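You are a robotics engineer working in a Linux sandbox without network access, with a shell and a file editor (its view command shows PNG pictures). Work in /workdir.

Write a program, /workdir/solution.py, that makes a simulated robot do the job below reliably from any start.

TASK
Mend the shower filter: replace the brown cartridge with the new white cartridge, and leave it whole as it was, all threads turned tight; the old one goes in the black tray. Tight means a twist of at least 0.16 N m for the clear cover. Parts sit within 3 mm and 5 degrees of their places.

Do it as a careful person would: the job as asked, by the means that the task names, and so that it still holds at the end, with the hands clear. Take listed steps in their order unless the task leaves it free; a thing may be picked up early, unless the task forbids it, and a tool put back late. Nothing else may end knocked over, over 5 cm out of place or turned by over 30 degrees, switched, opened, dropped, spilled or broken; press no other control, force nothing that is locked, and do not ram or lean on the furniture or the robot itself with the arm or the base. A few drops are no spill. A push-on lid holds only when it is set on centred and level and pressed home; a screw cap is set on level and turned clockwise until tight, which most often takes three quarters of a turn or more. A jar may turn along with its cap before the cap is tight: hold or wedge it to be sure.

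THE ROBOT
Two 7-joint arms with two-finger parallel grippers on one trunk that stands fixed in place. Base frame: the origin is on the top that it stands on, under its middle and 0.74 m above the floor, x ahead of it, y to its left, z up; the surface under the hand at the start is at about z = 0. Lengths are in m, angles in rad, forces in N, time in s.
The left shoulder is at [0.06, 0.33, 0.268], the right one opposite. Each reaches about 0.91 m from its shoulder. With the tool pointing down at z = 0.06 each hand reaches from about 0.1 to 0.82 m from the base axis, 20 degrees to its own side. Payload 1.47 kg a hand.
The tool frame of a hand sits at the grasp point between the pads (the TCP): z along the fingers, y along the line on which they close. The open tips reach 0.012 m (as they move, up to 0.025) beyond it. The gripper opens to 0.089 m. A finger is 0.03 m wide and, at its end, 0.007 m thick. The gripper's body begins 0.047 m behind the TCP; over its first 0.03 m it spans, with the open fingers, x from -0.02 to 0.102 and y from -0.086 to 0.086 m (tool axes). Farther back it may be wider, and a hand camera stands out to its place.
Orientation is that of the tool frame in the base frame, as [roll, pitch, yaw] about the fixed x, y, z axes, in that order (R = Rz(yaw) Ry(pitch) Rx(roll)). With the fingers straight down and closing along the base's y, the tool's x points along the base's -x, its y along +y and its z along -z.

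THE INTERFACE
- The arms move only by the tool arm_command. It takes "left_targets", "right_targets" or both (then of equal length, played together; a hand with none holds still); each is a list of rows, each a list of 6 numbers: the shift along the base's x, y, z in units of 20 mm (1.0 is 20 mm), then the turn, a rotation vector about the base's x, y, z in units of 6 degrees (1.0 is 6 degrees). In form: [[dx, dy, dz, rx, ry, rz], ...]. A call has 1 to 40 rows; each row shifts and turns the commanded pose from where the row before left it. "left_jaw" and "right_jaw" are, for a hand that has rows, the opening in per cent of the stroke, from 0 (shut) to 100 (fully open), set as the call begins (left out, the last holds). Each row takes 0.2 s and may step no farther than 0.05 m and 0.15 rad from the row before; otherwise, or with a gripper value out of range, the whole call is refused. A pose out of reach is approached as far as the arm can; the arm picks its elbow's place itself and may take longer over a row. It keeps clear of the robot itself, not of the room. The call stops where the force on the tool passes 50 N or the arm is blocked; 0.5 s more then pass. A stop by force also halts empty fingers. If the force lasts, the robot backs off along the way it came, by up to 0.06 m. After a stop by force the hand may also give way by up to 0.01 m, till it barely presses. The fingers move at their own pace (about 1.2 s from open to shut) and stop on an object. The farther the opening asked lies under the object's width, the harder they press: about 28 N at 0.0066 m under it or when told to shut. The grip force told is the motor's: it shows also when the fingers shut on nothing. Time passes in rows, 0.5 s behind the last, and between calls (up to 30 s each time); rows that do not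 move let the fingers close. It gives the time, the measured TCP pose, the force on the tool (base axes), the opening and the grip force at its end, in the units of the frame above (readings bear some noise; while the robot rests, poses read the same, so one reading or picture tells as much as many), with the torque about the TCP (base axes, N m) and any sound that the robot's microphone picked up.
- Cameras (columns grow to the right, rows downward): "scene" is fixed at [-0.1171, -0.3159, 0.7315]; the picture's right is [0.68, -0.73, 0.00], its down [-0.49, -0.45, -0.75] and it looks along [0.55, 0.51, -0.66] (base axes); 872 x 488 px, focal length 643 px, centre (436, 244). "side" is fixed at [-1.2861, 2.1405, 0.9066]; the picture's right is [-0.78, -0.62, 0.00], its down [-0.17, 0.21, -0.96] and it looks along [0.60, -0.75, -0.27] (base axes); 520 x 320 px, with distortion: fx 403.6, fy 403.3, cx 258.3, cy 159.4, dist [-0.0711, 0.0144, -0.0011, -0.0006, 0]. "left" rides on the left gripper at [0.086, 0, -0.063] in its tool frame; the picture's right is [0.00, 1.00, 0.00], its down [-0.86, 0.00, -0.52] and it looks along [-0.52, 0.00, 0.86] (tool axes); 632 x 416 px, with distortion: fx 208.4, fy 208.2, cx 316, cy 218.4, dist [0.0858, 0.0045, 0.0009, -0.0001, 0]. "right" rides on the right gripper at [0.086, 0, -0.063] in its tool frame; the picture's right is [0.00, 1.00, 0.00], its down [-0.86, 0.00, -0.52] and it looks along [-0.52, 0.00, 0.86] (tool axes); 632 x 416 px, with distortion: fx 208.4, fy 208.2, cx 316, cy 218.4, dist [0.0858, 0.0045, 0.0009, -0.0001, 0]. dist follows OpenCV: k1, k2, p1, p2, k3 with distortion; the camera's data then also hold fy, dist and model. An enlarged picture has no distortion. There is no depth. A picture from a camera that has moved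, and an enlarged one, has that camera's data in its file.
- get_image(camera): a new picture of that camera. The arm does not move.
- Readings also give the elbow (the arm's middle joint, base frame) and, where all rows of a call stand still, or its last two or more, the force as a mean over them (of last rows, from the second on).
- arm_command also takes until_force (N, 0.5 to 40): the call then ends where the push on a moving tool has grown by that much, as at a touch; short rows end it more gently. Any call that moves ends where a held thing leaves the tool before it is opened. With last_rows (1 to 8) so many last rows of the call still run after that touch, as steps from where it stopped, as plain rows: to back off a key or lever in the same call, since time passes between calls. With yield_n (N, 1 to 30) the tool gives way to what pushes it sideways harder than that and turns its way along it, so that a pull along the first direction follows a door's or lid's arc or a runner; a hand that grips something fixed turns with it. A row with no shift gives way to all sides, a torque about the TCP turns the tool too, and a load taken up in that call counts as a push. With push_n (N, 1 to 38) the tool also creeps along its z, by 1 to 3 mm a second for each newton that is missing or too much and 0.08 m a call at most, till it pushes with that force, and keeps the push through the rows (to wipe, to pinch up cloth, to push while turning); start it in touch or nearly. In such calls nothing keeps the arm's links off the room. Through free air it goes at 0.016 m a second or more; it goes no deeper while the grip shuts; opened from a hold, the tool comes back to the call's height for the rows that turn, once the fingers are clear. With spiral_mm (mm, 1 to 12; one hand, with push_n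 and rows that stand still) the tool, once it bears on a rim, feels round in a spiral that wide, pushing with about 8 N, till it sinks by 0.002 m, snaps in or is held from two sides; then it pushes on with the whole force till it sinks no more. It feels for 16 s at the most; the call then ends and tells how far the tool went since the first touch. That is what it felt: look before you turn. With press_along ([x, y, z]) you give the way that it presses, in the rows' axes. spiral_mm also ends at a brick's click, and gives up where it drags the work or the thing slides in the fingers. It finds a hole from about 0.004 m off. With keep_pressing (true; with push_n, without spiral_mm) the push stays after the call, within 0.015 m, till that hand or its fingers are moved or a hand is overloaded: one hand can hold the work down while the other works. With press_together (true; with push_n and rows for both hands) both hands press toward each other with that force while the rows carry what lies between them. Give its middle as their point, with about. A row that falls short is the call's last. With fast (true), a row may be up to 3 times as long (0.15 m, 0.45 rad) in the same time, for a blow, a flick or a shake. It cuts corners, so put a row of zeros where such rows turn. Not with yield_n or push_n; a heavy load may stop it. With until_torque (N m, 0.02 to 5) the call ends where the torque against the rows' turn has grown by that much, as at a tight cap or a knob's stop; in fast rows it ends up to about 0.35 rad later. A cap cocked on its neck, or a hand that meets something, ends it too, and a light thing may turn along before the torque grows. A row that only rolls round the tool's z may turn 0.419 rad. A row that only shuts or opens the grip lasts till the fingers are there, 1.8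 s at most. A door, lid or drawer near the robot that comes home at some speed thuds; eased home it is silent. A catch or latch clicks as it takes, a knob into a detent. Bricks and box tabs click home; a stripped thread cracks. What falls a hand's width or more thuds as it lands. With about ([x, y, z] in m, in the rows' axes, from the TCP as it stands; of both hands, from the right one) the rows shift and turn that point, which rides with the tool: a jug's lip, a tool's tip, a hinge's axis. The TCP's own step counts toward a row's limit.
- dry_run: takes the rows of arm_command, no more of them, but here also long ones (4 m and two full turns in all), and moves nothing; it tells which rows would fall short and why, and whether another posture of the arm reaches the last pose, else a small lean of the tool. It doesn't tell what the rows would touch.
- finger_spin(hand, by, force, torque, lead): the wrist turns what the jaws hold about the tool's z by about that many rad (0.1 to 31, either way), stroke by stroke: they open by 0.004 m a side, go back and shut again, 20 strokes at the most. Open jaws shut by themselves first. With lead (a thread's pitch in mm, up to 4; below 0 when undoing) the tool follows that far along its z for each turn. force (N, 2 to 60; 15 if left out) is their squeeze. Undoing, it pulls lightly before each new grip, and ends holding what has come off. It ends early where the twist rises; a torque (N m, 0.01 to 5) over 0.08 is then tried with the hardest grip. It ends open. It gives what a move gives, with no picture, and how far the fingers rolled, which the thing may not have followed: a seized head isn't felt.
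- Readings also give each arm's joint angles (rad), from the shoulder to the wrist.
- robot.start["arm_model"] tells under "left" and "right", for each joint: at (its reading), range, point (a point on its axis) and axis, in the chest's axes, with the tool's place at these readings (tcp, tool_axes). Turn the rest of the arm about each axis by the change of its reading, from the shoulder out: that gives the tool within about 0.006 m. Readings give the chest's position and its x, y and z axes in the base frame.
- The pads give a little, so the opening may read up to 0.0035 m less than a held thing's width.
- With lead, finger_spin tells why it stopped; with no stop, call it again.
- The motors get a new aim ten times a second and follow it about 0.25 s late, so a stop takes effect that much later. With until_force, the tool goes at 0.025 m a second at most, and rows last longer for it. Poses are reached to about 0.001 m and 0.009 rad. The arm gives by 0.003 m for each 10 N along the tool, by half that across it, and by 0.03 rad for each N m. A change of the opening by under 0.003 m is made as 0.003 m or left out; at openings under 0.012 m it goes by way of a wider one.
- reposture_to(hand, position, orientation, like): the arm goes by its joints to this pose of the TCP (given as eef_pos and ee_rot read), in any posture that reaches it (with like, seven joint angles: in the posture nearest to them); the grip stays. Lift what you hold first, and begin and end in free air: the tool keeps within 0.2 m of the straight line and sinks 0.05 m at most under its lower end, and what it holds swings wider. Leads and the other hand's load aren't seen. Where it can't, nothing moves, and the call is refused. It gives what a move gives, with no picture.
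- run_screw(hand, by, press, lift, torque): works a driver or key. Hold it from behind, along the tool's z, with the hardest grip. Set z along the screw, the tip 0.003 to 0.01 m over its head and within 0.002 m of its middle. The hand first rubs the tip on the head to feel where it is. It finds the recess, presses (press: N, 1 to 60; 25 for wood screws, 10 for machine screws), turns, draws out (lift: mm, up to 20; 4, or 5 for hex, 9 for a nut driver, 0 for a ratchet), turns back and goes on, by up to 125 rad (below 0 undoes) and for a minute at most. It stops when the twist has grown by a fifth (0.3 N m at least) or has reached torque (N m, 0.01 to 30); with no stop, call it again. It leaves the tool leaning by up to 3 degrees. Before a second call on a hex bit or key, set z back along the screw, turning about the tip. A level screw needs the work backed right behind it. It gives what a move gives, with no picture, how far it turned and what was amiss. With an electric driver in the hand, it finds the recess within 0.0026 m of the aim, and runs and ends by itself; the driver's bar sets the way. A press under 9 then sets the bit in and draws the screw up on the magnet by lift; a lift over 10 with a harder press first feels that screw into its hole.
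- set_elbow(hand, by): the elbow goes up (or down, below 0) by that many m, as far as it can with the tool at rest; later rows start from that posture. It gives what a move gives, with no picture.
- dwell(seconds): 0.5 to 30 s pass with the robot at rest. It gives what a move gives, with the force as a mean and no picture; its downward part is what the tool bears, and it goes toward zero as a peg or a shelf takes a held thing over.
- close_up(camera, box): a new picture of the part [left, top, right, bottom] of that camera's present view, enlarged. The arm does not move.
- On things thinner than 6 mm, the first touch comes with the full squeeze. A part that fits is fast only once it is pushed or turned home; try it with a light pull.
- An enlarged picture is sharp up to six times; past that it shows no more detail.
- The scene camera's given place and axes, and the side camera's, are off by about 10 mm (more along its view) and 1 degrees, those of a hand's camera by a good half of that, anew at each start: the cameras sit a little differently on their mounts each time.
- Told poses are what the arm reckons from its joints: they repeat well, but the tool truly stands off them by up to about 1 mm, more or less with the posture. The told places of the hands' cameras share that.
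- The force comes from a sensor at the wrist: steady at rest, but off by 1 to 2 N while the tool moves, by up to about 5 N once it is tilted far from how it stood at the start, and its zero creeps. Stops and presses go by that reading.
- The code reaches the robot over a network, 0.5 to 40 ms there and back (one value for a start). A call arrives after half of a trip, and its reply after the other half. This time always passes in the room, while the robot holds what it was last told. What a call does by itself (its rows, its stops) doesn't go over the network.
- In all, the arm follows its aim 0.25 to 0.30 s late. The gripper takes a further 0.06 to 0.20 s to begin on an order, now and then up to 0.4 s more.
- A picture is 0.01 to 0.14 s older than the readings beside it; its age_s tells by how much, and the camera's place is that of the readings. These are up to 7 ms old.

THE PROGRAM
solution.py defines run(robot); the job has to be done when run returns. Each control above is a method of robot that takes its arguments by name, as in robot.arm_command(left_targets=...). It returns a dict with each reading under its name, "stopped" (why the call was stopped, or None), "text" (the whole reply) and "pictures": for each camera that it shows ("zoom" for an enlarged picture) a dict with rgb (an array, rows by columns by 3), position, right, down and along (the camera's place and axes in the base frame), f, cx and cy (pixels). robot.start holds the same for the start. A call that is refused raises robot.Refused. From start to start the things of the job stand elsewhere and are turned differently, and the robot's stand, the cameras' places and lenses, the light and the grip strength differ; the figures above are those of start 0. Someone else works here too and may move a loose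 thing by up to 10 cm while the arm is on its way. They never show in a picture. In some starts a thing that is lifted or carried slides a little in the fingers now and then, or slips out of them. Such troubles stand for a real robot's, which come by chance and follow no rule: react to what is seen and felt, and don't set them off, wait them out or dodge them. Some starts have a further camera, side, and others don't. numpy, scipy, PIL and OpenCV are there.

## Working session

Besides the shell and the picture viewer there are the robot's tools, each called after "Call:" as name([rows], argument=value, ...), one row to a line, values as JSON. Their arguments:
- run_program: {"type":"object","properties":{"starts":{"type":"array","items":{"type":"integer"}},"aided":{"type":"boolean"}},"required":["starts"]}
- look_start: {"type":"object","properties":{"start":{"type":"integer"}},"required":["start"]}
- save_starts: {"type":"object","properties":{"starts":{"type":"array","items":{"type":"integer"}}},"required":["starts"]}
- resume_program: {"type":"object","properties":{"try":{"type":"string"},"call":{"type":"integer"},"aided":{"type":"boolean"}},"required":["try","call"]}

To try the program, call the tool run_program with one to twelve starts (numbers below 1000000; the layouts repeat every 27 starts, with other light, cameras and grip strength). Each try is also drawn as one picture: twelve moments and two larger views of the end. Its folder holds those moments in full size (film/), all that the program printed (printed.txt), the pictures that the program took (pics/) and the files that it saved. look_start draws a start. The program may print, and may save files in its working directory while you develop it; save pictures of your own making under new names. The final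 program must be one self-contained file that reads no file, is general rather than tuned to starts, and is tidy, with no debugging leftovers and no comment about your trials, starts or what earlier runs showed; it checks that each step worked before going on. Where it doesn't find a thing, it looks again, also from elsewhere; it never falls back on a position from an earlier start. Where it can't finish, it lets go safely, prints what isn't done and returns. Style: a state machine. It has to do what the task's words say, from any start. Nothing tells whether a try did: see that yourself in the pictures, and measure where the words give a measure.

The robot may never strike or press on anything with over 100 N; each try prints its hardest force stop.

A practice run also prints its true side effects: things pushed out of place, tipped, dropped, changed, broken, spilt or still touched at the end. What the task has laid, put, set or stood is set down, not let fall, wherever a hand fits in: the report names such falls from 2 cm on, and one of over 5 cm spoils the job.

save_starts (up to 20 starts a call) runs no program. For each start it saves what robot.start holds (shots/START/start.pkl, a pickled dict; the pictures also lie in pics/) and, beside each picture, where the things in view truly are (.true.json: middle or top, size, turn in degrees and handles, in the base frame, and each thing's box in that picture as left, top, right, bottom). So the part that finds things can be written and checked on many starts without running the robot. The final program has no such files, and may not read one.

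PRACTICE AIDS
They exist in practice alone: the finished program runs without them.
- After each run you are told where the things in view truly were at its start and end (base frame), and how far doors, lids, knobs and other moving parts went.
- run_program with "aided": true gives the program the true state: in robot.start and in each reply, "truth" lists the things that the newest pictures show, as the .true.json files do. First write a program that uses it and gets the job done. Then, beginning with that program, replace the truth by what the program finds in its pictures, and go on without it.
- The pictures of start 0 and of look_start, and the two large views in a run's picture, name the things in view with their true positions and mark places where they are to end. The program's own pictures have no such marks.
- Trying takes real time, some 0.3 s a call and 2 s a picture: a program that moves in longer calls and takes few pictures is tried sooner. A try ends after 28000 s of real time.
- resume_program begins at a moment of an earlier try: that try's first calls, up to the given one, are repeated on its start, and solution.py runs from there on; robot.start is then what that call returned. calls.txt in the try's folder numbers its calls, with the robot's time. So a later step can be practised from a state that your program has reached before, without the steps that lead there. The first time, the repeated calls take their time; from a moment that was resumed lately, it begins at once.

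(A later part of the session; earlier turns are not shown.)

```bash
cd /workdir/dev && sed -n 308,345p src/p3.py; cat src/p2b.py
```

```text
            arm.ease()
            self.scene.inspect(arm)
        height = arm.carried().foot[2]
        if height > engaged:
            raise Stuck(f"the {name} does not go on")
        self.release()
        self.scene.mount(name, part.seat if name == SIEVE else height)
        self.seated = False
        return State.DECIDE

    def press(self):
        """Press the top part home with the finger tips and check its height."""
        name = self.part
        self.approach(name, lambda: [grip_poses(self.things[name], h) for h in HEADINGS],
                      bias=np.abs(wrap(HEADINGS - self.arm.heading - self.setbacks[State.PRESS, name] * np.pi / 2)))
        self.touch_top(name, firmly=name in PUSH_FITS)
        return State.DECIDE

    def screw(self):
        """Turn the cover down to its seat."""
        arm, (low, high) = self.arm, self.sweep()
        self.approach(COVER, lambda: [grip_poses(self.things[COVER], high)], COVER_OPENING)
        self.grasp(COVER, high)
        for stroke in range(1, int(1.6 * THREAD / (high - low)) + 2):
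            stopped = not arm.spin(low - high, push_n=LIGHT_PUSH, until_torque=0.07)
            arm.ease()
            if stopped and stroke * (high - low) > THREAD - 1.0:
                break
            self.regrip(high, THREAD_RISE * max(1 - stroke * (high - low) / THREAD, 0))
        self.let_cover_go()
        self.touch_top(COVER)
        return State.DECIDE

    def tighten(self):
        """Turn the seated cover until the wrist has twice felt the aimed twist."""
        arm, (low, high) = self.arm, self.sweep()
        zero = self.clamp_cover(min(high, (low + high) / 2 + 0.7))
        place, twists = arm.tcp, [0.0, 0.0]


# ------------------------------------------------------------------- scene

# How finely a thing is searched for: the step in m, and the headings in degrees.
SEARCH_STEPS = {BODY: (0.007, range(0, 180, 15)), SCRAP: (0.015, range(0, 180, 10)),
                SPARES: (0.02, range(0, 180, 10)), LEAFLET: (0.025, range(0, 360, 6))}
LIKELY = 0.2  # score in a whole picture from which a place is worth a closer look
CLEAR = 0.36  # share of its outline that lies on edges when a thing is seen where it is expected
SURE = 0.5    # the same for a thing that is searched for
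AS_IT_IS = np.zeros((1, 3)), np.eye(3)[None]
ASTRAY = 0.13  # how far round its last place a thing is looked for first


@dataclass
class Sighting:
    fit: float
    view: View
    seen: Thing  # the group's first thing as it appears, with the camera's errors
    group: list


class Scene:
    """What is known of the things, and the ways to renew it from pictures."""

    def __init__(self, arms):
        self.arms = arms
        self.things = {}  # all that is not in a hand
        self.stack = []   # the parts on the filter's body, from below
        self.whole = {}   # each arm's newest whole picture

    def names(self, name):
        """The names of all that moves along with a thing."""
        return [BODY] + self.stack if name == BODY or name in self.stack else [name]

    def group(self, name):
        return [self.things[n] for n in self.names(name)]

    def note(self, group):
        self.things.update({thing.kind: thing for thing in group})

    def shift(self, name, by):
        self.note([thing.moved(by) for thing in self.group(name)])

    def floor(self, points):
        return TRAY_FLOOR * sum(self.things[name].covers(points) for name in TRAYS)

    def carrier(self, name):
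        """The thing on whose axis a part sits in the filter."""
        return self.things[self.stack[0] if name in (SIEVE, SEAL) and self.stack else BODY]

    def mount(self, name, z):
        carrier = self.carrier(name)
        self.things[name] = Thing(name, carrier.axis_at(z), carrier.axes)
        if name not in self.stack:
            self.stack.append(name)

    # Poses in which a thing may be, each as feet, axes and the step between them.

    def standing(self, kind, middle, reach):
        step, headings = SEARCH_STEPS.get(kind, (0.006, [0]))
        feet = grid(middle, reach, step)
        if kind in PARTS:
            feet[:, 2] = self.floor(feet)
        elif kind == BODY:
            feet = feet[self.floor(feet) == 0]
        return np.repeat(feet, len(headings), 0), turn(Z, np.tile(headings, len(feet)) * DEG), step

    def toppled(self, kind, middle, reach):
        part, spots = PARTS[kind], grid(middle, reach, 0.009)
        axes = np.vstack([turn(Z, np.arange(0, 360, 15) * DEG) @ turn(Y, np.pi / 2), turn(Y, [np.pi])])
        rise = np.where(axes[:, 2, 2] < -0.5, part.height / 2, part.radius)
        middles = spots[:, None] + Z * (self.floor(spots)[:, None] + rise)[..., None]
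        return (middles - axes[:, :, 2] * part.height / 2).reshape(-1, 3), np.tile(axes, (len(spots), 1, 1)), 0.009

    def perched(self, kind):
        part, random = PARTS[kind], np.random.default_rng(0)
        axes = Rotation.random(100000, random).as_matrix()
        top = part.mouth + max(part.radius, part.height / 2)
        middles = self.things[BODY].foot + random.uniform((-0.05, -0.05, 0.02), (0.05, 0.05, top), (len(axes), 3))
        return middles - axes[:, :, 2] * part.height / 2, axes, 0.011

    def threaded(self, kind):
        carrier, heights = self.carrier(kind), np.arange(PARTS[kind].seat, PARTS[kind].mouth + 0.002, 0.003)
        return np.array([carrier.axis_at(z) for z in heights]), np.array([carrier.axes] * len(heights)), 0.003

    # Pictures.

    def look(self, arm, group=None, hands=True):
        """Take a picture, enlarged on a group of things if one is given."""
        balls = np.vstack([np.column_stack(a.balls(a.joints)[:2]) for a in self.arms if hands or a is not arm])
        if group is None:
            self.whole[arm] = View(arm, arm.call("get_image", camera=arm.side)["pictures"][arm.side], balls)
            return self.whole[arm]
        box = self.whole[arm].frame(Shape(group, 0.008).edges[:, :3], 0.018)
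        return View(arm, arm.robot.close_up(camera=arm.side, box=box)["pictures"]["zoom"], balls)

    def discover(self, views):
        """Find the things in pictures of the whole workplace; tell what is still missing."""
        for name in (LEAFLET, SCRAP, SPARES):
            if name not in self.things:
                score, group = sift(views, [Thing(name, np.zeros(3))], *self.standing(name, *WORKPLACE), count=3)[0]
                if score < LIKELY * len(views):
                    return name
                self.note(group)
        for name, view in product((BODY, NEW), self.whole.values()):
            view.blank(self.things[LEAFLET])
            inside = [OLD, SIEVE, SEAL, COVER] if name == BODY else []
            group = [Thing(name, np.zeros(3))] + [Thing(kind, Z * PARTS[kind].seat) for kind in inside]
            if name not in self.things and self.find(view, group, *(WORKPLACE if inside else (self.things[SPARES].foot, 0.2))):
                self.stack += inside
        return next((name for name in (BODY, NEW) if name not in self.things), None)

    def sight(self, arm, group, fallen=False, view=None):
        """Match a group of things in an enlarged picture; what is inside the filter may lean in it."""
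        view, pivot = view or self.look(arm, group), group[0].middle
        inside = [thing.kind for thing in group[1:] if thing.kind != COVER]

        def placed(offsets):
            lean, rotation = Rotation.from_rotvec([(*offsets[6:], 0), offsets[3:6]]).as_matrix()
            return [(thing.moved(0, lean, group[1].foot) if thing.kind in inside else thing)
                    .moved(offsets[:3], rotation, pivot) for thing in group]

        height, tilt = (0.006, 0.1) if fallen else (0.0007, 0.005) if arm.calibrated else (0.005, 0.015)
        offsets, fit = view.match(placed, np.array([0.004, 0.004, height, tilt, tilt, 0.12, 0.02, 0.02]))
        return Sighting(fit, view, placed(offsets)[0], placed(offsets * (1, 1, fallen, fallen, fallen, 1, 1, 1)))

    def find(self, view, group, middle, reach=ASTRAY):
        """Find a standing group within some reach of a point; None if it is not seen there."""
        kind = group[0].kind
        for score, found in sift([view], group, *self.standing(kind, middle, reach), count=4):
            if score > LIKELY and not self.taken(found[0]):
                sighting = self.sight(view.arm, found) if kind in TURNED else Sighting(0.9 * score, view, found[0], found)
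                if sighting.fit > SURE:
                    self.note(sighting.group)
                    return sighting
        return None

    def taken(self, thing):
        """Whether the other cartridge is at this one's place."""
        twin = self.things.get({OLD: NEW, NEW: OLD}.get(thing.kind))
        return twin is not None and norm(twin.middle - thing.middle) < 0.02

    def review(self, arm, but=()):
        """Take a whole picture and follow the things in it that have left their places."""
        view = self.look(arm)
        for name in sorted(set(self.things) - {*self.stack, *but}, key=lambda name: (name != LEAFLET, name)):
            shape = Shape(self.group(name), 0.008)
            edging, share = view.edging(shape, *AS_IT_IS, 0.005)
            near = name not in TURNED or norm(self.things[name].foot - view.pose[0]) < 0.4
            if near and share > 0.6 and edging + view.colouring(shape, *AS_IT_IS, hastily=False) < 1.5 * LIKELY * share:
                self.find(view, self.group(name), self.things[name].foot)
            if name == LEAFLET:
                view.blank(self.things[LEAFLET])
        return view

    def locate(self, arm, name):
        """See a thing at or near its last place."""
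        view, group = self.review(arm, but=self.names(name)), self.group(name)
        first, fallen = group[0], group[0].tilt > 0.01
        for reach in () if fallen else (0.015, ASTRAY) if name in TURNED else (ASTRAY,):
            sighting = self.find(view, group, first.foot, reach)
            if sighting:
                return sighting
        sighting = self.sight(arm, group, fallen) if name in TURNED else None
        if not sighting or sighting.fit < CLEAR + 0.1 * fallen:
            raise Lost(first, "is not at its place")
        self.note(sighting.group)
        return sighting

    def seek(self, arm, name):
        """Look under the hand for a thing that may have fallen; tell whether it is found."""
        view = self.review(arm, but=self.names(name))
        if name not in PARTS:
            return bool(self.find(view, self.group(name), view.pose[0], 0.27))
        upright = self.standing(name, view.pose[0], 0.27)
        pools = [(upright, False), (upright, True), (self.threaded(name), True), (self.perched(name), True)]
        pools += [(self.toppled(name, view.pose[0], 0.27), True)] if name not in (SIEVE, SEAL) else []
        found = []
        for pool, fallen in pools:
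            for score, group in sift([view], self.group(name), *pool, count=3, fallen=fallen):
                in_view = view.edging(Shape(group, 0.008), *AS_IT_IS, 0.005)[1]
                if score > LIKELY and in_view > 0.8 and not self.taken(group[0]):
                    sighting = self.sight(arm, group, fallen)
                    if sighting.fit > CLEAR:
                        sighting = self.sight(arm, sighting.group, fallen, sighting.view)
                    if sighting.fit > SURE + 0.1 * fallen and self.rests(sighting.group[0]):
                        found.append((sighting.fit + score / 3 - 0.1 * fallen, sighting.group[0]))
        if found:
            self.accept(max(found, key=lambda pair: pair[0])[1])
        return bool(found)

    def in_filter(self, thing):
        """Whether a part stands on the axis of what carries it in the filter."""
        part = PARTS[thing.kind]
        return (not thing.fallen and part.seat - 0.004 < thing.foot[2] < part.mouth + 0.004
                and norm(thing.foot - self.carrier(thing.kind).axis_at(thing.foot[2])) < 0.006)

    def level(self, thing):
        """Whether a part stands or lies flat on the table or in a tray."""
        return abs(np.sin(2 * thing.tilt)) < 0.25 and abs(thing.bottom - self.floor(thing.middle)) < 0.008

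    def rests(self, thing):
        """Whether something bears a part in this pose."""
        points = Shape([thing], 0.004).outline(thing.middle + X + Y)[0]
        others = [other for other in self.things.values() if other.kind != thing.kind]
        leaning = thing.bottom > -0.006 and min(other.distance(points).min() for other in others) < 0.015
        apart = all(other.distance(thing.middle) > 0 for other in others if other.kind in (BODY, COVER))
        return apart and (self.level(thing) or leaning)

    def accept(self, thing):
        """Note where a part has come to rest."""
        name = thing.kind
        if name in (SIEVE, SEAL) and thing.tilt > np.pi / 2:
            thing = thing.moved(0, turn(thing.axes[:, 0], np.pi), thing.middle)
        if self.in_filter(thing):
            self.mount(name, thing.foot[2])
        elif self.level(thing) and not thing.fallen:
            self.things[name] = Thing(name, at_height(thing.middle, self.floor(thing.middle)))
        else:
            self.things[name] = thing

    def inspect(self, arm):
        """See how the held part sits between the fingers, which may have squashed it."""
        held, axes = arm.carried(), arm.axes
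        squash = axes @ np.diag([1, arm.opening / PARTS[SEAL].grip_width if held.kind == SEAL else 1, 1]) @ axes.T

        def placed(offsets, form=squash):
            return [held.moved(axes @ offsets[:3], form @ Rotation.from_rotvec(axes[:, :2] @ offsets[3:]).as_matrix(),
                               arm.tcp + 0.015 * axes[:, 2])]

        view = self.look(arm, [held], hands=False)
        offsets, fit = view.match(placed, np.array([0.0015, 0.0007, 0.0015, 0.015, 0.04]))
        for swing in (0, -0.2, 0.2, -0.4, 0.4):
            slid = view.match(placed, np.array([0.005, 0.0007, 0.005, 0.015, 0.12]), np.array([0, 0, 0, 0, swing]))
            if slid[1] > fit + 0.02:
                offsets, fit = slid
            if fit > SURE + 0.1:
                break
        if fit > CLEAR:
            arm.take(placed(offsets, np.eye(3))[0])

    def calibrate(self, arm, sightings):
        """Correct the camera's mount so that the filter, as seen from several sides, stands upright in one place."""
        rows, wanted = [np.eye(6, 8) / np.repeat([0.005, 0.012], 3)[:, None]], [np.zeros(6)]
        for sighting in sightings:
            (eye, axes), seen = sighting.view.pose, sighting.seen
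            for shift, lever, aim, error, noise in ((axes, seen.foot - eye, -np.eye(3, 2), seen.foot, 0.0006),
                                                    (0 * axes, Z, np.zeros((3, 2)), seen.axes[:, 2] - Z, 0.004)):
                rows.append(np.hstack([shift, np.cross(axes.T, lever).T, aim]) / noise)
                wanted.append(-error / noise)
        solution, misfit = np.linalg.lstsq(np.vstack(rows), np.concatenate(wanted), rcond=None)[:2]
        if misfit[0] > 100:
            raise Stuck("the views of the filter disagree")
        arm.mount, arm.calibrated = solution[:6], True
        self.shift(BODY, at_height(solution[6:], 0) - self.things[BODY].foot)
```

```bash
cd /workdir/dev && cat src/p2a.py; cat src/debug.py; cat vis.py; cat g.sh st.sh lg.sh
```

```text
# ------------------------------------------------------------------ shapes

# Looks against the table's grey: log of red/green, blue/green and brightness; then their spreads.
TINTS = {
    "brass": (0.2, -0.62, -0.3, 0.09, 0.28, 0.55), "wood": (0.21, -0.32, 0.0, 0.06, 0.12, 0.4),
    "tan": (0.21, -0.44, -0.2, 0.06, 0.15, 0.4), "brown": (0.33, -0.42, -1.1, 0.09, 0.16, 0.5),
    "red": (0.95, -0.08, -0.8, 0.3, 0.16, 0.75), "black": (0.0, 0.02, -1.1, 0.08, 0.09, 0.42),
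    "white": (0.02, -0.01, 0.38, 0.05, 0.07, 0.25), "steel": (0.04, -0.03, -0.1, 0.07, 0.1, 0.7),
    "glass": (-0.03, 0.01, -0.38, 0.06, 0.08, 0.35), "grey": (0.0, 0.0, -0.05, 0.05, 0.07, 0.35),
}
# Turned parts in mm: walls (radius, from, to), rims (radius, height) and rings of a tint.
CARTRIDGE = ([(20, 1.2, 70), (6, 70, 95.8)], [(20, 1.2), (20, 7), (20, 63), (20, 70), (6, 70), (6, 95.8), (4.8, 97)])
TURNED = {
    OLD: (*CARTRIDGE, [(20, 20, "brown"), (20, 50, "brown"), (14, 70, "tan"), (10, 0, "tan")]),
    NEW: (*CARTRIDGE, [(20, 35, "steel"), (14, 70, "white"), (10, 0, "white")]),
    SIEVE: ([(20, 0, 10)], [(20, 0), (20, 10), (7.6, 0), (7.6, 10)], [(13, 0, "steel"), (13, 10, "steel")]),
    SEAL: ([(13.5, 0, 10)], [(13.5, 0), (13.5, 10), (7.6, 0), (7.6, 10)],
           [(10.5, 0, "red"), (13.5, 5, "red"), (10.5, 10, "red")]),
    COVER: ([(28.4, 0, 76), (29, 76, 82)], [(28.7, 0), (28.5, 15), (29, 76), (29, 82), (26, 85)],
            [(29, 40, "glass"), (15, 85, "steel")]),
    BODY: ([(29, 2, 35), (24, 35, 47)], [(29, 2), (29, 35), (24.3, 36), (24, 47), (21.5, 48)], []),
}
PORT = ([(12.3, 28, 36), (10, 36, 49)], [(10, 36), (10, 49), (7.5, 49)], [(10, 41, "brass"), (10, 45, "brass")])
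PORT_HEIGHT = 0.0175
# The leaflet's border and ruled lines, in mm across and up the sheet, and spots of its print.
SHEET_LINES = [(-210, 0, 210, 0), (-210, 0, -210, 300), (210, 0, 210, 300), (-210, 300, 210, 300),
               (-200, 143, 50, 143), (-101, 12, -101, 240), (0, 143, 0, 240), (101, 143, 101, 240), (52, 12, 52, 125)]
SHEET_SPOTS = [(188, 259, "red"), (150, 217, "red"), (70, 66, "tan"), (186, 66, "tan")] + [
    (across, up, "white") for across, up in product((-190, -85, 25, 195), (25, 105, 160, 235))]


class Shape:
    """What shows of things: points of edges with their direction, spots of a tint, and round walls."""

    def __init__(self, things, step):
        self.step, self.edges, self.spots, self.walls = step, [], [], []
        closed = any(thing.kind == COVER for thing in things)
        for thing in things:
            if closed and thing.kind not in (BODY, COVER):
                continue
            if thing.kind in TURNED:
                self.add_turned(thing.foot, thing.axes, *TURNED[thing.kind])
            else:
                self.add_flat(thing)
            if thing.kind == BODY:
                for side in (-1, 1):
                    self.add_turned(thing.foot + thing.axes[:, 2] * PORT_HEIGHT,
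                                    thing.axes @ turn(Y, side * np.pi / 2), *PORT)
        self.edges, self.spots = np.vstack(self.edges), np.vstack(self.spots)

    def add_flat(self, thing):
        if thing.kind == LEAFLET:
            sheet = np.array([X, unit(SHEET_TOP - SHEET_FOOT)]) / 1000
            lines = SHEET_FOOT + np.reshape(SHEET_LINES, (-1, 2, 2)) @ sheet
            spots = [(SHEET_FOOT + (across, up) @ sheet, tint) for across, up, tint in SHEET_SPOTS]
        else:
            size, ring = np.array(TRAYS[thing.kind]), [(-1, -1), (1, -1), (1, 1), (-1, 1)]
            lines = [(size * (*ring[i - 1], z), size * (*ring[i], z)) for i in range(4) for z in (0.1, 0.9)]
            spots = [(size * (x, y, 0.5), "black" if thing.kind == SCRAP else "wood")
                     for x, y in product((-0.75, 0, 0.75), repeat=2)]
            spots += [(size * (x, y, 0) + 0.03 * np.array([x, y, 0]), "grey") for x, y in ((-1, 0), (1, 0), (0, -1), (0, 1))]
        for start, end in thing.foot + np.array(lines) @ thing.axes.T:
            points = np.linspace(start, end, 3 + int(norm(end - start) / (4 * self.step)))[1:-1]
            self.edges += [np.r_[point, unit(end - start)] for point in points]
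        self.spots += [np.r_[thing.foot + thing.axes @ point, TINTS[tint]] for point, tint in spots]

    def add_turned(self, foot, axes, walls, rims, rings):
        def circle(radius, height, step):
            count = max(6, int(2 * np.pi * radius / 1000 / step))
            out = turn(Z, np.arange(count) * 2 * np.pi / count) @ X @ axes.T
            return foot + (radius * out + height * axes[:, 2]) / 1000, np.cross(axes[:, 2], out)

        for radius, start, end in np.array(walls) / 1000:
            self.walls.append((foot + axes[:, 2] * start, axes[:, 2], end - start, radius * np.linalg.det(axes)))
        self.edges += [np.hstack(circle(*rim, self.step)) for rim in rims]
        for radius, height, tint in rings:
            self.spots += [np.r_[point, TINTS[tint]] for point in circle(radius, height, 0.011)[0]]

    def outline(self, eye):
        """Points and directions of all edges, with the walls' flanks, for each place of the eye."""
        found = [np.broadcast_to(self.edges, eye.shape[:-1] + self.edges.shape)]
        for base, axis, length, radius in self.walls:
            out = eye - base - ((eye - base) @ axis)[..., None] * axis
            cosine = radius / np.maximum(norm(out), radius)[..., None]
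            count = int(length / self.step + 0.3)
            for side in (-1, 1):
                flank = base + radius * (cosine * unit(out) + side * np.sqrt(1 - cosine ** 2) * np.cross(axis, unit(out)))
                points = flank[..., None, :] + np.outer((np.arange(count) + 0.5) * length / max(count, 1), axis)
                found.append(np.concatenate([points, np.broadcast_to(axis, points.shape)], -1))
        found = np.concatenate(found, -2)
        return found[..., :3], found[..., 3:]

    def shows(self, points, eye):
        """Whether no wall stands between each point and the eye."""
        ray = eye[..., None, :] - points
        free = np.ones(ray.shape[:-1], bool)
        for base, axis, length, radius in self.walls:
            start = points - base
            height, climb = start @ axis, ray @ axis + 1e-9
            a = dot(ray, ray) - climb ** 2 + 1e-12
            b = (dot(start, ray) - height * climb) / a
            c = (dot(start, start) - height ** 2 - (radius - 0.0002) ** 2) / a
            half = np.sqrt(np.maximum(b * b - c, 0))
            middle, span = (length / 2 - height) / climb, (length / 2 - 0.0001) / np.abs(climb)
            free &= np.maximum(np.maximum(-b - half, middle - span), 0) >= np.minimum(half - b, middle + span)
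        return free


# ---------------------------------------------------------------- pictures

def grid(middle, reach, step):
    """Points on the table round a middle."""
    x, y = np.meshgrid(*(step * np.arange(-int(r / step), int(r / step) + 1) for r in np.broadcast_to(reach, 2)))
    return at_height(middle, 0) + np.c_[x.ravel(), y.ravel(), 0 * x.ravel()]


def look_up(image, pixels, *layer):
    column, row = (np.clip(pixels[..., i] + 0.5, 0, image.shape[1 - i] - 1).astype(int) for i in (0, 1))
    return image[(row, column, *layer)]


WORKPLACE = (0.42, 0.0), (0.36, 0.55)  # middle and reach of the table's part where things may stand
TABLE = grid(*WORKPLACE, 0.03)


class View:
    """A picture of a hand camera."""

    def __init__(self, arm, picture, balls):
        self.arm, self.picture, self.balls = arm, picture, balls
        self.hand = arm.tcp, arm.axes
        self.size = np.array(picture["rgb"].shape[1::-1])
        self.rgb = cv2.GaussianBlur(np.float32(picture["rgb"]), (0, 0), 1.0)
        self.focal = np.array([picture["f"], picture.get("fy", picture["f"])])
        self.centre = np.array([picture["cx"], picture["cy"]])
        self.dist = picture.get("dist", np.zeros(5))
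        tone = np.sqrt(self.rgb + 40)
        self.slopes = [cv2.Sobel(tone, -1, *way, scale=1 / 8) for way in ((1, 0), (0, 1))]
        self.grain = np.median(norm(self.slopes[0][::3, ::3]))

    @property
    def pose(self):
        told = np.array([self.picture[name] for name in ("right", "down", "along")]).T
        return (self.picture["position"] + told @ self.arm.mount[:3],
                told @ Rotation.from_rotvec(self.arm.mount[3:]).as_matrix())

    @cached_property
    def rays(self):
        """The line of sight for each square of 8 pixels."""
        pixels = np.dstack(np.meshgrid(*(np.arange(4.0, size + 4, 8) for size in self.size)))
        flat = cv2.undistortPoints(((pixels - self.centre) / self.focal).reshape(-1, 2), np.eye(3), self.dist)
        return unit(np.insert(flat.reshape(pixels.shape), 2, 1.0, -1)) @ self.pose[1].T

    @cached_property
    def depths(self):
        """How far each line of sight is free of the robot."""
        middles, radii = self.balls[:, :3] - self.pose[0], self.balls[:, 3] + 0.003
        along = self.rays @ middles.T
        return np.where((dot(middles, middles) - along ** 2 < radii ** 2) & (along > 0.05), along, np.inf).min(-1)

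    @cached_property
    def tints(self):
        """The picture in the terms of TINTS."""
        red, green, blue = np.log(self.rgb + 3).transpose(2, 0, 1)
        tints = np.dstack([red - green, blue - green, green])
        pixels = self.project(TABLE)
        return tints - np.median(look_up(tints, pixels[self.sees(TABLE, pixels)]), 0)

    @cached_property
    def gaps(self):
        """The distance from each pixel to the nearest edge, for each of eight directions of the normal."""
        best = np.argmax(self.slopes[0] ** 2 + self.slopes[1] ** 2, -1)[..., None]
        dx, dy = (np.take_along_axis(slope, best, -1)[..., 0] / self.grain for slope in self.slopes)
        edges, angle = cv2.Canny(np.int16(10 * dx), np.int16(10 * dy), 25, 45, L2gradient=True) > 0, np.arctan2(dy, dx)
        return np.dstack([cv2.distanceTransform(np.uint8(~edges | (np.abs(np.sin(angle - way)) > 0.35)), cv2.DIST_L2, 3)
                          for way in np.arange(8) * np.pi / 8])

    def project(self, points):
        eye, axes = self.pose
        local = (points - eye) @ axes
        flat = np.clip(local[..., :2] / np.maximum(local[..., 2:], 1e-3), -3, 3)
        k1, k2, p1, p2, _ = self.dist
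        r2, skew = dot(flat, flat)[..., None], np.array([p2, p1])
        return self.centre + self.focal * (flat * (1 + r2 * (k1 + k2 * r2) + 2 * (flat @ skew)[..., None]) + r2 * skew)

    def frame(self, points, margin):
        """A box round points as the camera sees them from where its hand is now."""
        points = (points[:, None] + margin * np.array([X, Y, -X, -Y])).reshape(-1, 3)
        pixels = self.project((points - self.arm.tcp) @ self.arm.axes @ self.hand[1].T + self.hand[0])
        low, high = np.clip([pixels.min(0), pixels.max(0)], 0, self.size)
        half = np.maximum(high - low, self.size / 6) / 2
        middle = np.clip((low + high) / 2, half, self.size - half)
        return np.r_[middle - half, middle + half].astype(int).tolist()

    def blank(self, leaflet):
        """End the lines of sight at the leaflet, whose print shows things that are not there."""
        slope = SHEET_TOP - SHEET_FOOT
        to_sheet = leaflet.axes @ np.linalg.inv([X * SHEET_HALF, slope / 2, np.cross(X, slope)])
        eye = (self.pose[0] - leaflet.foot - leaflet.axes @ (SHEET_FOOT + slope / 2)) @ to_sheet
        rays = self.rays @ to_sheet
        depths = -eye[2] / rays[..., 2]
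        hit = (depths > 0) & (np.abs(eye + rays * depths[..., None]).max(-1) < 1)
        self.depths[hit] = np.minimum(self.depths, depths + 0.005)[hit]

    def sees(self, points, pixels):
        inside = (np.abs(pixels - self.size / 2) < self.size / 2 - 3).all(-1)
        return inside & (norm(points - self.pose[0]) < look_up(self.depths, pixels / 8 - 0.5))

    def trace(self, shape):
        """Pixels of a shape's outline, their normals, and which of them show."""
        eye = self.pose[0]
        points, directions = shape.outline(eye)
        pixels = self.project(points)
        normals = unit(self.project(points + 1e-4 * directions) - pixels)[:, ::-1] * (1, -1)
        return pixels, normals, shape.shows(points, eye) & self.sees(points, pixels)

    def colouring(self, shape, feet, axes, hastily):
        """How much better than the bare table the picture suits a shape's tints, for each pose."""
        points = shape.spots[:, :3] @ inverse(axes) + feet[:, None]
        pixels, wanted, spread = self.project(points), shape.spots[:, 3:6], shape.spots[:, 6:]
        suits, bare = (np.exp(-0.5 * norm((tints - wanted) / spread) ** 2) for tints in (look_up(self.tints, pixels), 0))
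        facing = suits >= 0 if hastily else shape.shows(shape.spots[:, :3], apply(inverse(axes), self.pose[0] - feet))
        return ((suits - bare) * (facing & self.sees(points, pixels))).sum(1) / np.maximum(facing.sum(1), 1)

    def edging(self, shape, feet, axes, slack):
        """How much of a shape's outline lies near edges, and how much of it is in view, for each pose."""
        eye = apply(inverse(axes), self.pose[0] - feet)
        local, directions = shape.outline(eye)
        points = local @ inverse(axes) + feet[:, None]
        pixels = self.project(points)
        run = self.project(points + 1e-4 * directions @ inverse(axes)) - pixels
        way = np.rint(np.arctan2(run[..., 1], run[..., 0]) * 8 / np.pi).astype(int)
        blur = 0.8 + slack * self.focal[0] / norm(points - self.pose[0])
        along, athwart = (np.exp(-0.5 * (look_up(self.gaps, pixels, (way + by) % 8) / blur) ** 2) for by in (4, 0))
        facing = shape.shows(local, eye)
        share = (facing & self.sees(points, pixels)) / np.maximum(facing.sum(1), 1)[:, None]
        return dot(along - 0.5 * athwart - 0.1, share), share.sum(1)

    def crossings(self, pixels, normals, offsets):
        """How clear an edge is at each offset along each normal, and where exactly it lies."""
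        tangents = normals[:, ::-1] * (1, -1)
        line = np.float32(pixels[:, None] + offsets[:, None] * normals[:, None])
        dx, dy = (np.mean([cv2.remap(slope, line + np.float32(aside * tangents[:, None]), None, cv2.INTER_LINEAR)
                           for aside in (-2, 0, 2)], 0) for slope in self.slopes)
        across, along = (norm(dx * way[:, 0, None, None] + dy * way[:, 1, None, None]) for way in (normals, tangents))
        before, after = np.roll(across, 1, 1), np.roll(across, -1, 1)
        peak = (across > before) & (across >= after) & (across > 2 * along)
        exact = offsets + peak * 0.5 * (after - before) / np.maximum(2 * across - before - after, 1e-9)
        return peak * across ** 3 / (across ** 3 + (3 * self.grain) ** 3), exact

    def match(self, placed, spread, expected=0.0, step=0.002):
        """Find the offsets for which the outline of placed(offsets) lies on edges, and how much of it does."""
        random, best = np.random.default_rng(0), np.zeros(len(spread))
        for rough in (True, False):
            origin = best
            pixels, normals, shown = self.trace(Shape(placed(expected + origin * spread), step))
            if shown.mean() < 0.15:
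                return expected + best * spread, 0.0
            moved = [self.project(Shape(placed(expected + (origin + nudge) * spread), step).outline(self.pose[0])[0])
                     for nudge in 0.01 * np.eye(len(best))]
            rates = dot(moved - pixels, normals).T[shown] / 0.01
            reach = int(np.clip(2.5 * rough * np.percentile(norm(rates), 90), 6, 120))
            clear, exact = self.crossings(pixels[shown], normals[shown], np.arange(-reach, reach + 1.0))
            tries, width = best[None], 1.0
            while rough and width * reach > 3:
                blur = max(width * reach / 14, 1.0)
                near = cv2.GaussianBlur(cv2.dilate(clear, np.ones((1, 2 * int(blur) + 1))), (0, 1), blur)
                tries = np.vstack([tries, random.choice(tries, 1500) + random.normal(0, width, (1500, len(best)))])
                columns = np.clip(np.rint(tries @ rates.T).astype(int) + reach, 0, 2 * reach)
                merit = near[np.arange(len(rates)), columns].mean(1) - 0.004 * dot(tries, tries)
                tries, width = tries[np.argsort(-merit)[:60]], width / 2.2
            best = tries[0]
            for blur in (2.5, 2.0, 1.5, 1.2, 1.2):
                miss = exact - (rates @ (best - origin))[:, None]
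                pull = clear * np.exp(-0.5 * (miss / blur) ** 2)
                weights = pull / (pull.sum(1, keepdims=True) + 0.2)
                best = best + np.linalg.solve((rates.T * weights.sum(1)) @ rates + 4 * np.eye(len(best)),
                                              rates.T @ dot(weights, miss) - 4 * best)
        return expected + best * spread, pull.max(1).mean()


def sift(views, group, feet, axes, step, count=1, fallen=False):
    """The likeliest places of a group of things, with their scores, near given poses of its first thing."""
    first, random = group[0], np.random.default_rng(0)
    shape = Shape([thing.moved(-first.foot, first.axes.T, first.foot) for thing in group], 0.008)
    middle = (first.middle - first.foot) @ first.axes

    def best(feet, axes, slack, keep):
        scores = np.zeros(len(feet))
        for view, some in product(views, np.array_split(np.arange(len(feet)), 1 + len(feet) // 500)):
            scores[some] += view.colouring(shape, feet[some], axes[some], hastily=not slack)
            scores[some] += slack and view.edging(shape, feet[some], axes[some], slack)[0]
        order = np.argsort(-scores)[:keep]
        return scores[order], feet[order], axes[order]

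    _, feet, axes = best(*best(feet, axes, 0, 12000)[1:], step / 2, 300)
    found = []
    while len(feet) and len(found) < 2 * count + 1:
        foot, turned = feet[:1], axes[:1]
        for width in np.repeat([1.0, 0.5, 0.25], 1 + fallen):
            nudges = np.vstack([np.zeros(6), random.normal(0, 0.6 * width, (200 if fallen else 80, 6))])
            nudges *= (step, step, step * fallen, 0.2 * fallen, 0.2 * fallen, 0.12)
            turns = Rotation.from_rotvec(nudges[:, 3:]).as_matrix() @ turned
            score, foot, turned = best(foot + nudges[:, :3] + (turned - turns) @ middle, turns, width * step / 3, 1)
        found.append((score[0], [t.moved(foot[0] - first.foot, turned[0] @ first.axes.T, first.foot) for t in group]))
        apart = (norm(feet - feet[0]) > 2.5 * step) | (np.abs(axes - axes[0]).max((1, 2)) > 0.6)
        feet, axes = feet[apart], axes[apart]
    return sorted(found, key=lambda place: -place[0])[:count]


# ---- development only
import pickle, sys, time, traceback
np.set_printoptions(precision=4, suppress=True, linewidth=220)
NAMES={BODY:'shower filter body',OLD:'brown cartridge',NEW:'white cartridge',SIEVE:'steel sieve',SEAL:'red seal',COVER:'clear cover',SCRAP:'black tray',SPARES:'spares tray',LEAFLET:'shower filter leaflet'}
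TRUTH={}; RECORD=[]
INJECT={OLD:.25,NEW:.25,SIEVE:.1,SEAL:.1,COVER:.1}; MAXDROPS=3; SEED=1
def true_thing(k):
    t=TRUTH[NAMES[k]]; c=np.array(t['centre'])
    if k in PARTS: return Thing(k,c-Z*PARTS[k].height/2)
    return Thing(k,at_height(c,0),turn(Z,t['yaw']*DEG))
class Proxy:
    def __init__(s,robot): s._r=robot; s.start=robot.start; s.Refused=robot.Refused; s.n=0; s.job=None; s.drops=[]; s.rng=np.random.default_rng(int(robot.start['pictures']['scene']['rgb'][::50,::50].sum()) if SEED is None else SEED+int(1e4*abs(robot.start['pictures']['scene']['position'][0]))); s.see(robot.start)
    def see(s,r):
        for t in r.get('truth') or []:
            if 'centre' in t and t['name'] in NAMES.values():
                o=TRUTH.get(t['name'])
                if o and (norm(np.array(o['centre'])-t['centre'])>0.0025 or abs(o['tilt']-t['tilt'])>1 or (abs(o['yaw']-t['yaw'])>2 and t['name'] in (NAMES[BODY],NAMES[SCRAP],NAMES[SPARES],NAMES[LEAFLET]))): print('      T',t['name'],t['centre'],t['yaw'],t['tilt'])
                TRUTH[t['name']]=t
    def inject(s,who):
        arm=s.job.arm
        if not (INJECT and arm.load) or arm.carried().bottom<0.115: return
        if s.rng.random()<INJECT.get(arm.load.kind,0) and s.drops.count(arm.load.kind)<1 and len(s.drops)<MAXDROPS:
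            s.drops.append(arm.load.kind); print('INJECTED drop',arm.load.kind,'/'.join(who),arm.carried().foot)
            for jaw in (min(100,100*(arm.opening+0.02)/STROKE),0): s._r.arm_command(**{arm.side+'_targets':[[0]*6],arm.side+'_jaw':jaw}); s.n+=1
    def __getattr__(s,name):
        def call(**kw):
            s.n+=1
            who=[f.name for f in traceback.extract_stack()[:-1] if f.name not in('run','call','rows','<module>','<lambda>','<genexpr>','take','main','traced','_run_code','_run_module_as_main')]; full=who; who=who[-4:]
            if name in('arm_command','reposture_to'): s.inject(full)
            try: r=getattr(s._r,name)(**kw)
            except s.Refused as e: s.n-=1; print('  REFUSED',name,e,kw.get('like')); raise
            J=s.job
            if name in('get_image','close_up'):
                s.see(r); p=dict(next(iter(r['pictures'].values()))); p['rgb']=cv2.imencode('.png',p['rgb'])[1]
                arm=next(a for a in J.arms if a.side==kw['camera'])
                RECORD.append(dict(n=s.n,who=[w for w in full if w!='look'],zoom=name=='close_up',side=arm.side,pic=p,truth={k:TRUTH.get(v) for k,v in NAMES.items()},
                    readings={k:v for k,v in arm.readings.items() if k.startswith(('left_','right_'))},stack=list(J.stack),part=J.part,mount=arm.mount.copy(),
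                    load=arm.load and (arm.load.kind,arm.load.foot,arm.load.axes),things={k:(t.foot.copy(),t.axes.copy()) for k,t in J.things.items()}))
                print('  #%d'%s.n,'/'.join(who),name)
                return r
            side=kw.get('hand') or ('left' if 'left_targets' in kw else 'right'); g=lambda k:np.array(r[side+'_'+k])
            extra={k:(str(v)[11:18]+str(v)[28:60] if k=='stopped' else str(v)[:90]) for k,v in r.items() if not (k.startswith(('left_','right_','stopped in')) or k in('text','truth','pictures','clock','chest position','chest axes','stops so far') or 'allow a turn' in k) and v is not None}
            if 'like' in kw and np.abs(g('joint angles')-kw['like']).max()>0.1: extra['unlike']=np.round(g('joint angles')-kw['like'],2)
            print('  #%d'%s.n,'/'.join(who),side[0],'t',r['clock'],g('eef_pos'),'F',g('force'),'Mz',g('moment')[2],'w',g('grip_width'),g('finger_force'),'q',np.round(g('joint angles'),1),extra or '')
            return r
        return call
def run(robot):
    OUT=sys.stdout; sys.stdout=LOG=open('log.txt','w',buffering=1)
    p=Proxy(robot); p.job=job=Job(p)
    for st in State:
        n=st.name.lower()
        if hasattr(job,n) and n!='decide':
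            def wrapit(f,n):
                def traced(): print('STATE',n,job.part,job.arm.side,'cpu %.0f'%time.process_time()); return f()
                return traced
            setattr(job,n,wrapit(getattr(job,n),n))
    def err(t):
        if NAMES[t.kind] not in TRUTH: return t.foot
        T=TRUTH[NAMES[t.kind]]; c=np.array(T['centre'])
        if t.kind in PARTS: return '%s e%s tilt %.0f/%s'%(t.kind[:5],np.round(1000*(t.middle-c),1),t.tilt/DEG,T['tilt'])
        return '%s e%s yaw %.0f'%(t.kind[:5],np.round(1000*(t.foot-c)[:2],1),wrap(2*(bearing(t.axes[:,0])-T['yaw']*DEG))/2/DEG)
    def spy(obj,n,show):
        f=getattr(obj,n)
        def traced(*a,**k): r=f(*a,**k); print('      V',n,*show(r,*a,**k)); return r
        setattr(obj,n,traced)
    S=job.scene; FIT=[]; m0=View.match
    def m1(*a,**k): r=m0(*a,**k); FIT.append(round(r[1],2)); return r
    View.match=m1
    spy(S,'sight',lambda r,*a,**k:('fit %.2f'%r.fit,err(r.group[0]),err(r.group[-1]) if len(r.group)>1 else ''))
    spy(S,'inspect',lambda r,arm:('fit',*FIT[-2:],err(arm.carried()),'load',arm.load.foot,arm.load.axes[:,2]))
    spy(S,'discover',lambda r,v:(r,*[err(t) for k,t in S.things.items() if k not in S.stack]))
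    spy(S,'calibrate',lambda r,arm,s:(arm.mount,err(S.things[BODY])))
    s0=sift
    def s1(*a,**k): r=s0(*a,**k); print('      V sift',len(a[2]),*['%.2f'%x[0] for x in r],err(r[0][1][0])); return r
    globals()['sift']=s1
    try: job.run()
    except Exception: traceback.print_exc(file=sys.stdout)
    pickle.dump(dict(start={k:v for k,v in robot.start.items() if k!='pictures'},record=RECORD),open('record.pkl','wb'))
    print('.\n'*0,end=''); LOG.close(); sys.stdout=OUT; print(*[l for l in open('log.txt') if not l.startswith((' ','STATE')) or 'REFUSED' in l][-12:],sep='',end='')
    print('SUMMARY calls',p.n,'pictures',len(RECORD),'setbacks',{(k[0].name,k[1]):v for k,v in job.setbacks.items() if v},'cpu %.0f'%time.process_time())
from rec import *
import types,os,time,sys
np.set_printoptions(precision=4,suppress=True,linewidth=200)
for f in ('p1','p2a','p2b'):
    if os.path.exists(f'/workdir/dev/src/{f}.py'): exec(compile(open(f'/workdir/dev/src/{f}.py').read(),f'/workdir/dev/src/{f}.py','exec'))
def tt(r,k):
    t=r['truth'][k]; c=np.array(t['centre'])
    if k in PARTS: return Thing(k,at_height(c,np.mean(t['foot_top_z'])-PARTS[k].height/2))
    return Thing(k,at_height(c,0),turn(Z,t['yaw']*DEG))
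def arms(R):
    rd={}; rob=types.SimpleNamespace(start=R['start']); return {s:Arm(rob,s,rd) for s in('left','right')},rd
def draw(v,things,I=None,col=(0,255,0),k=1,step=0.002):
    I=v.picture['rgb'][...,::-1].copy() if I is None else I
    if k!=1 and I.shape[1]<700: I=cv2.resize(I,None,fx=k,fy=k,interpolation=cv2.INTER_CUBIC)
    px,n,sh=v.trace(Shape(things,step))[:3]
    for p in px[sh]: cv2.circle(I,tuple(int(x) for x in np.rint(((p+.5)*k-.5)*16)),14,col,-1,cv2.LINE_AA,4)
    return I
def six(g,x):
    about=g[0].foot+g[0].axes[:,2]*0.03
    return [t.moved(x[:3],Rotation.from_rotvec(x[3:6]).as_matrix(),about) for t in g]
RUNS=['015_start0']+['017_start%d'%s for s in (13,19,22)]+['020_start%d'%s for s in (3,5,10,101)]
def subject(r):
    """names of what a recorded zoom was aimed at"""
    if r['who'][-1]=='inspect': return [r['load'][0]]
    best=None
    for n,(f,a) in r['things'].items():
        if n in r['stack'] or n==LEAFLET: continue
        c=f+Z*(0.04 if n==BODY else PARTS[n].height/2 if n in PARTS else 0)
        d=np.linalg.norm(proj(r['pic'],c)-(316,208))
        if best is None or d<best[0]: best=(d,n)
    n=best[1]
    return [n] if n!=BODY else [BODY,COVER] if COVER in r['stack'] else [BODY]+r['stack']
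def zooms(runs=RUNS,zoom=True):
    M=pickle.load(open('mounts.pkl','rb'))
    for run in runs:
        R=load(run); A,rd=arms(R)
        for i,r in enumerate(R['record']):
            if r['zoom']!=zoom or (run,r['side']) not in M: continue
            rd.update(r['readings']); a=A[r['side']]; a.mount=M[run,r['side']]; a.load=r['load'] and Thing(*r['load'])
            yield run,i,r,a
def balls_of(a,own=True):
    o=Arm(a.robot,'left' if a.side=='right' else 'right',a.readings)
    m,r,l=o.balls(o.joints); B=[np.c_[m,r]]
    if own: m,r,l=a.balls(a.joints); B.append(np.c_[m,r])
    return np.vstack(B)
def mk(a,r): return View(a,r['pic'],balls_of(a,r['who'][-1]!='inspect'))
def views(run,ns=None,zoom=False):
    R=load(run); A,rd=arms(R)
    for r in R['record']:
        if (r['n'] not in ns) if ns else r['zoom']!=zoom: continue
        rd.update(r['readings']); a=A[r['side']]; a.mount=r['mount']; a.calibrated=r['mount'].any(); a.load=r['load'] and Thing(*r['load'])
        yield r,a,View(a,r['pic'],balls_of(a,'inspect' not in r['who']))
#!/bin/bash
# g.sh RUN pattern before after [exclude]
grep -m1 -B$3 -A$4 -E "$2" /workdir/runs/$1/log.txt | sed 's/  */ /g; s/\[ /[/g; s/ \]/]/g; s/\/glide//; s/\/rest//; s/ t [0-9.]* / /; s/ q \[[^]]*\]//; s/: the force on the tool changed//; s/.stopped.: //; s/[a-z_]*\/\([a-z_]*\/[a-z_]*\) /\1 /' | grep -v -E "${5:-close_up}" | cut -c1-150
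#!/bin/bash
# st.sh RUN 'state regex' : compact log of the matching states
awk -v p="$2" '/^STATE/{on=($0 ~ p)} on' /workdir/runs/$1/log.txt | sed 's/  */ /g; s/\[ /[/g; s/ \]/]/g; s/\/glide//; s/\/rest//; s/ t [0-9.]* / /; s/ q \[[^]]*\]//; s/: the force on the tool changed//; s/.stopped.: //; s/[a-z_]*\/\([a-z_]*\/[a-z_]*\) /\1 /' | grep -v -E "${3:-ease|get_image|close_up|swing|settle|/jaw|regrip}" | cut -c1-170
#!/bin/bash
# lg.sh RUN FROM TO : compact log
awk -v a=$2 -v b=$3 '{ if ($1 ~ /^#/) n=substr($1,2)+0; if (n>=a && n<=b) print }' /workdir/runs/$1/log.txt | sed 's/  */ /g; s/\[ /[/g; s/ \]/]/g; s/\/glide//; s/\/rest//; s/_run_code\///; s/_run_module_as_main\///; s/ t [0-9.]* / /' | { if [ -z "$4" ]; then sed 's/ q \[[^]]*\]//'; else cat; fi; } | cut -c1-190
```

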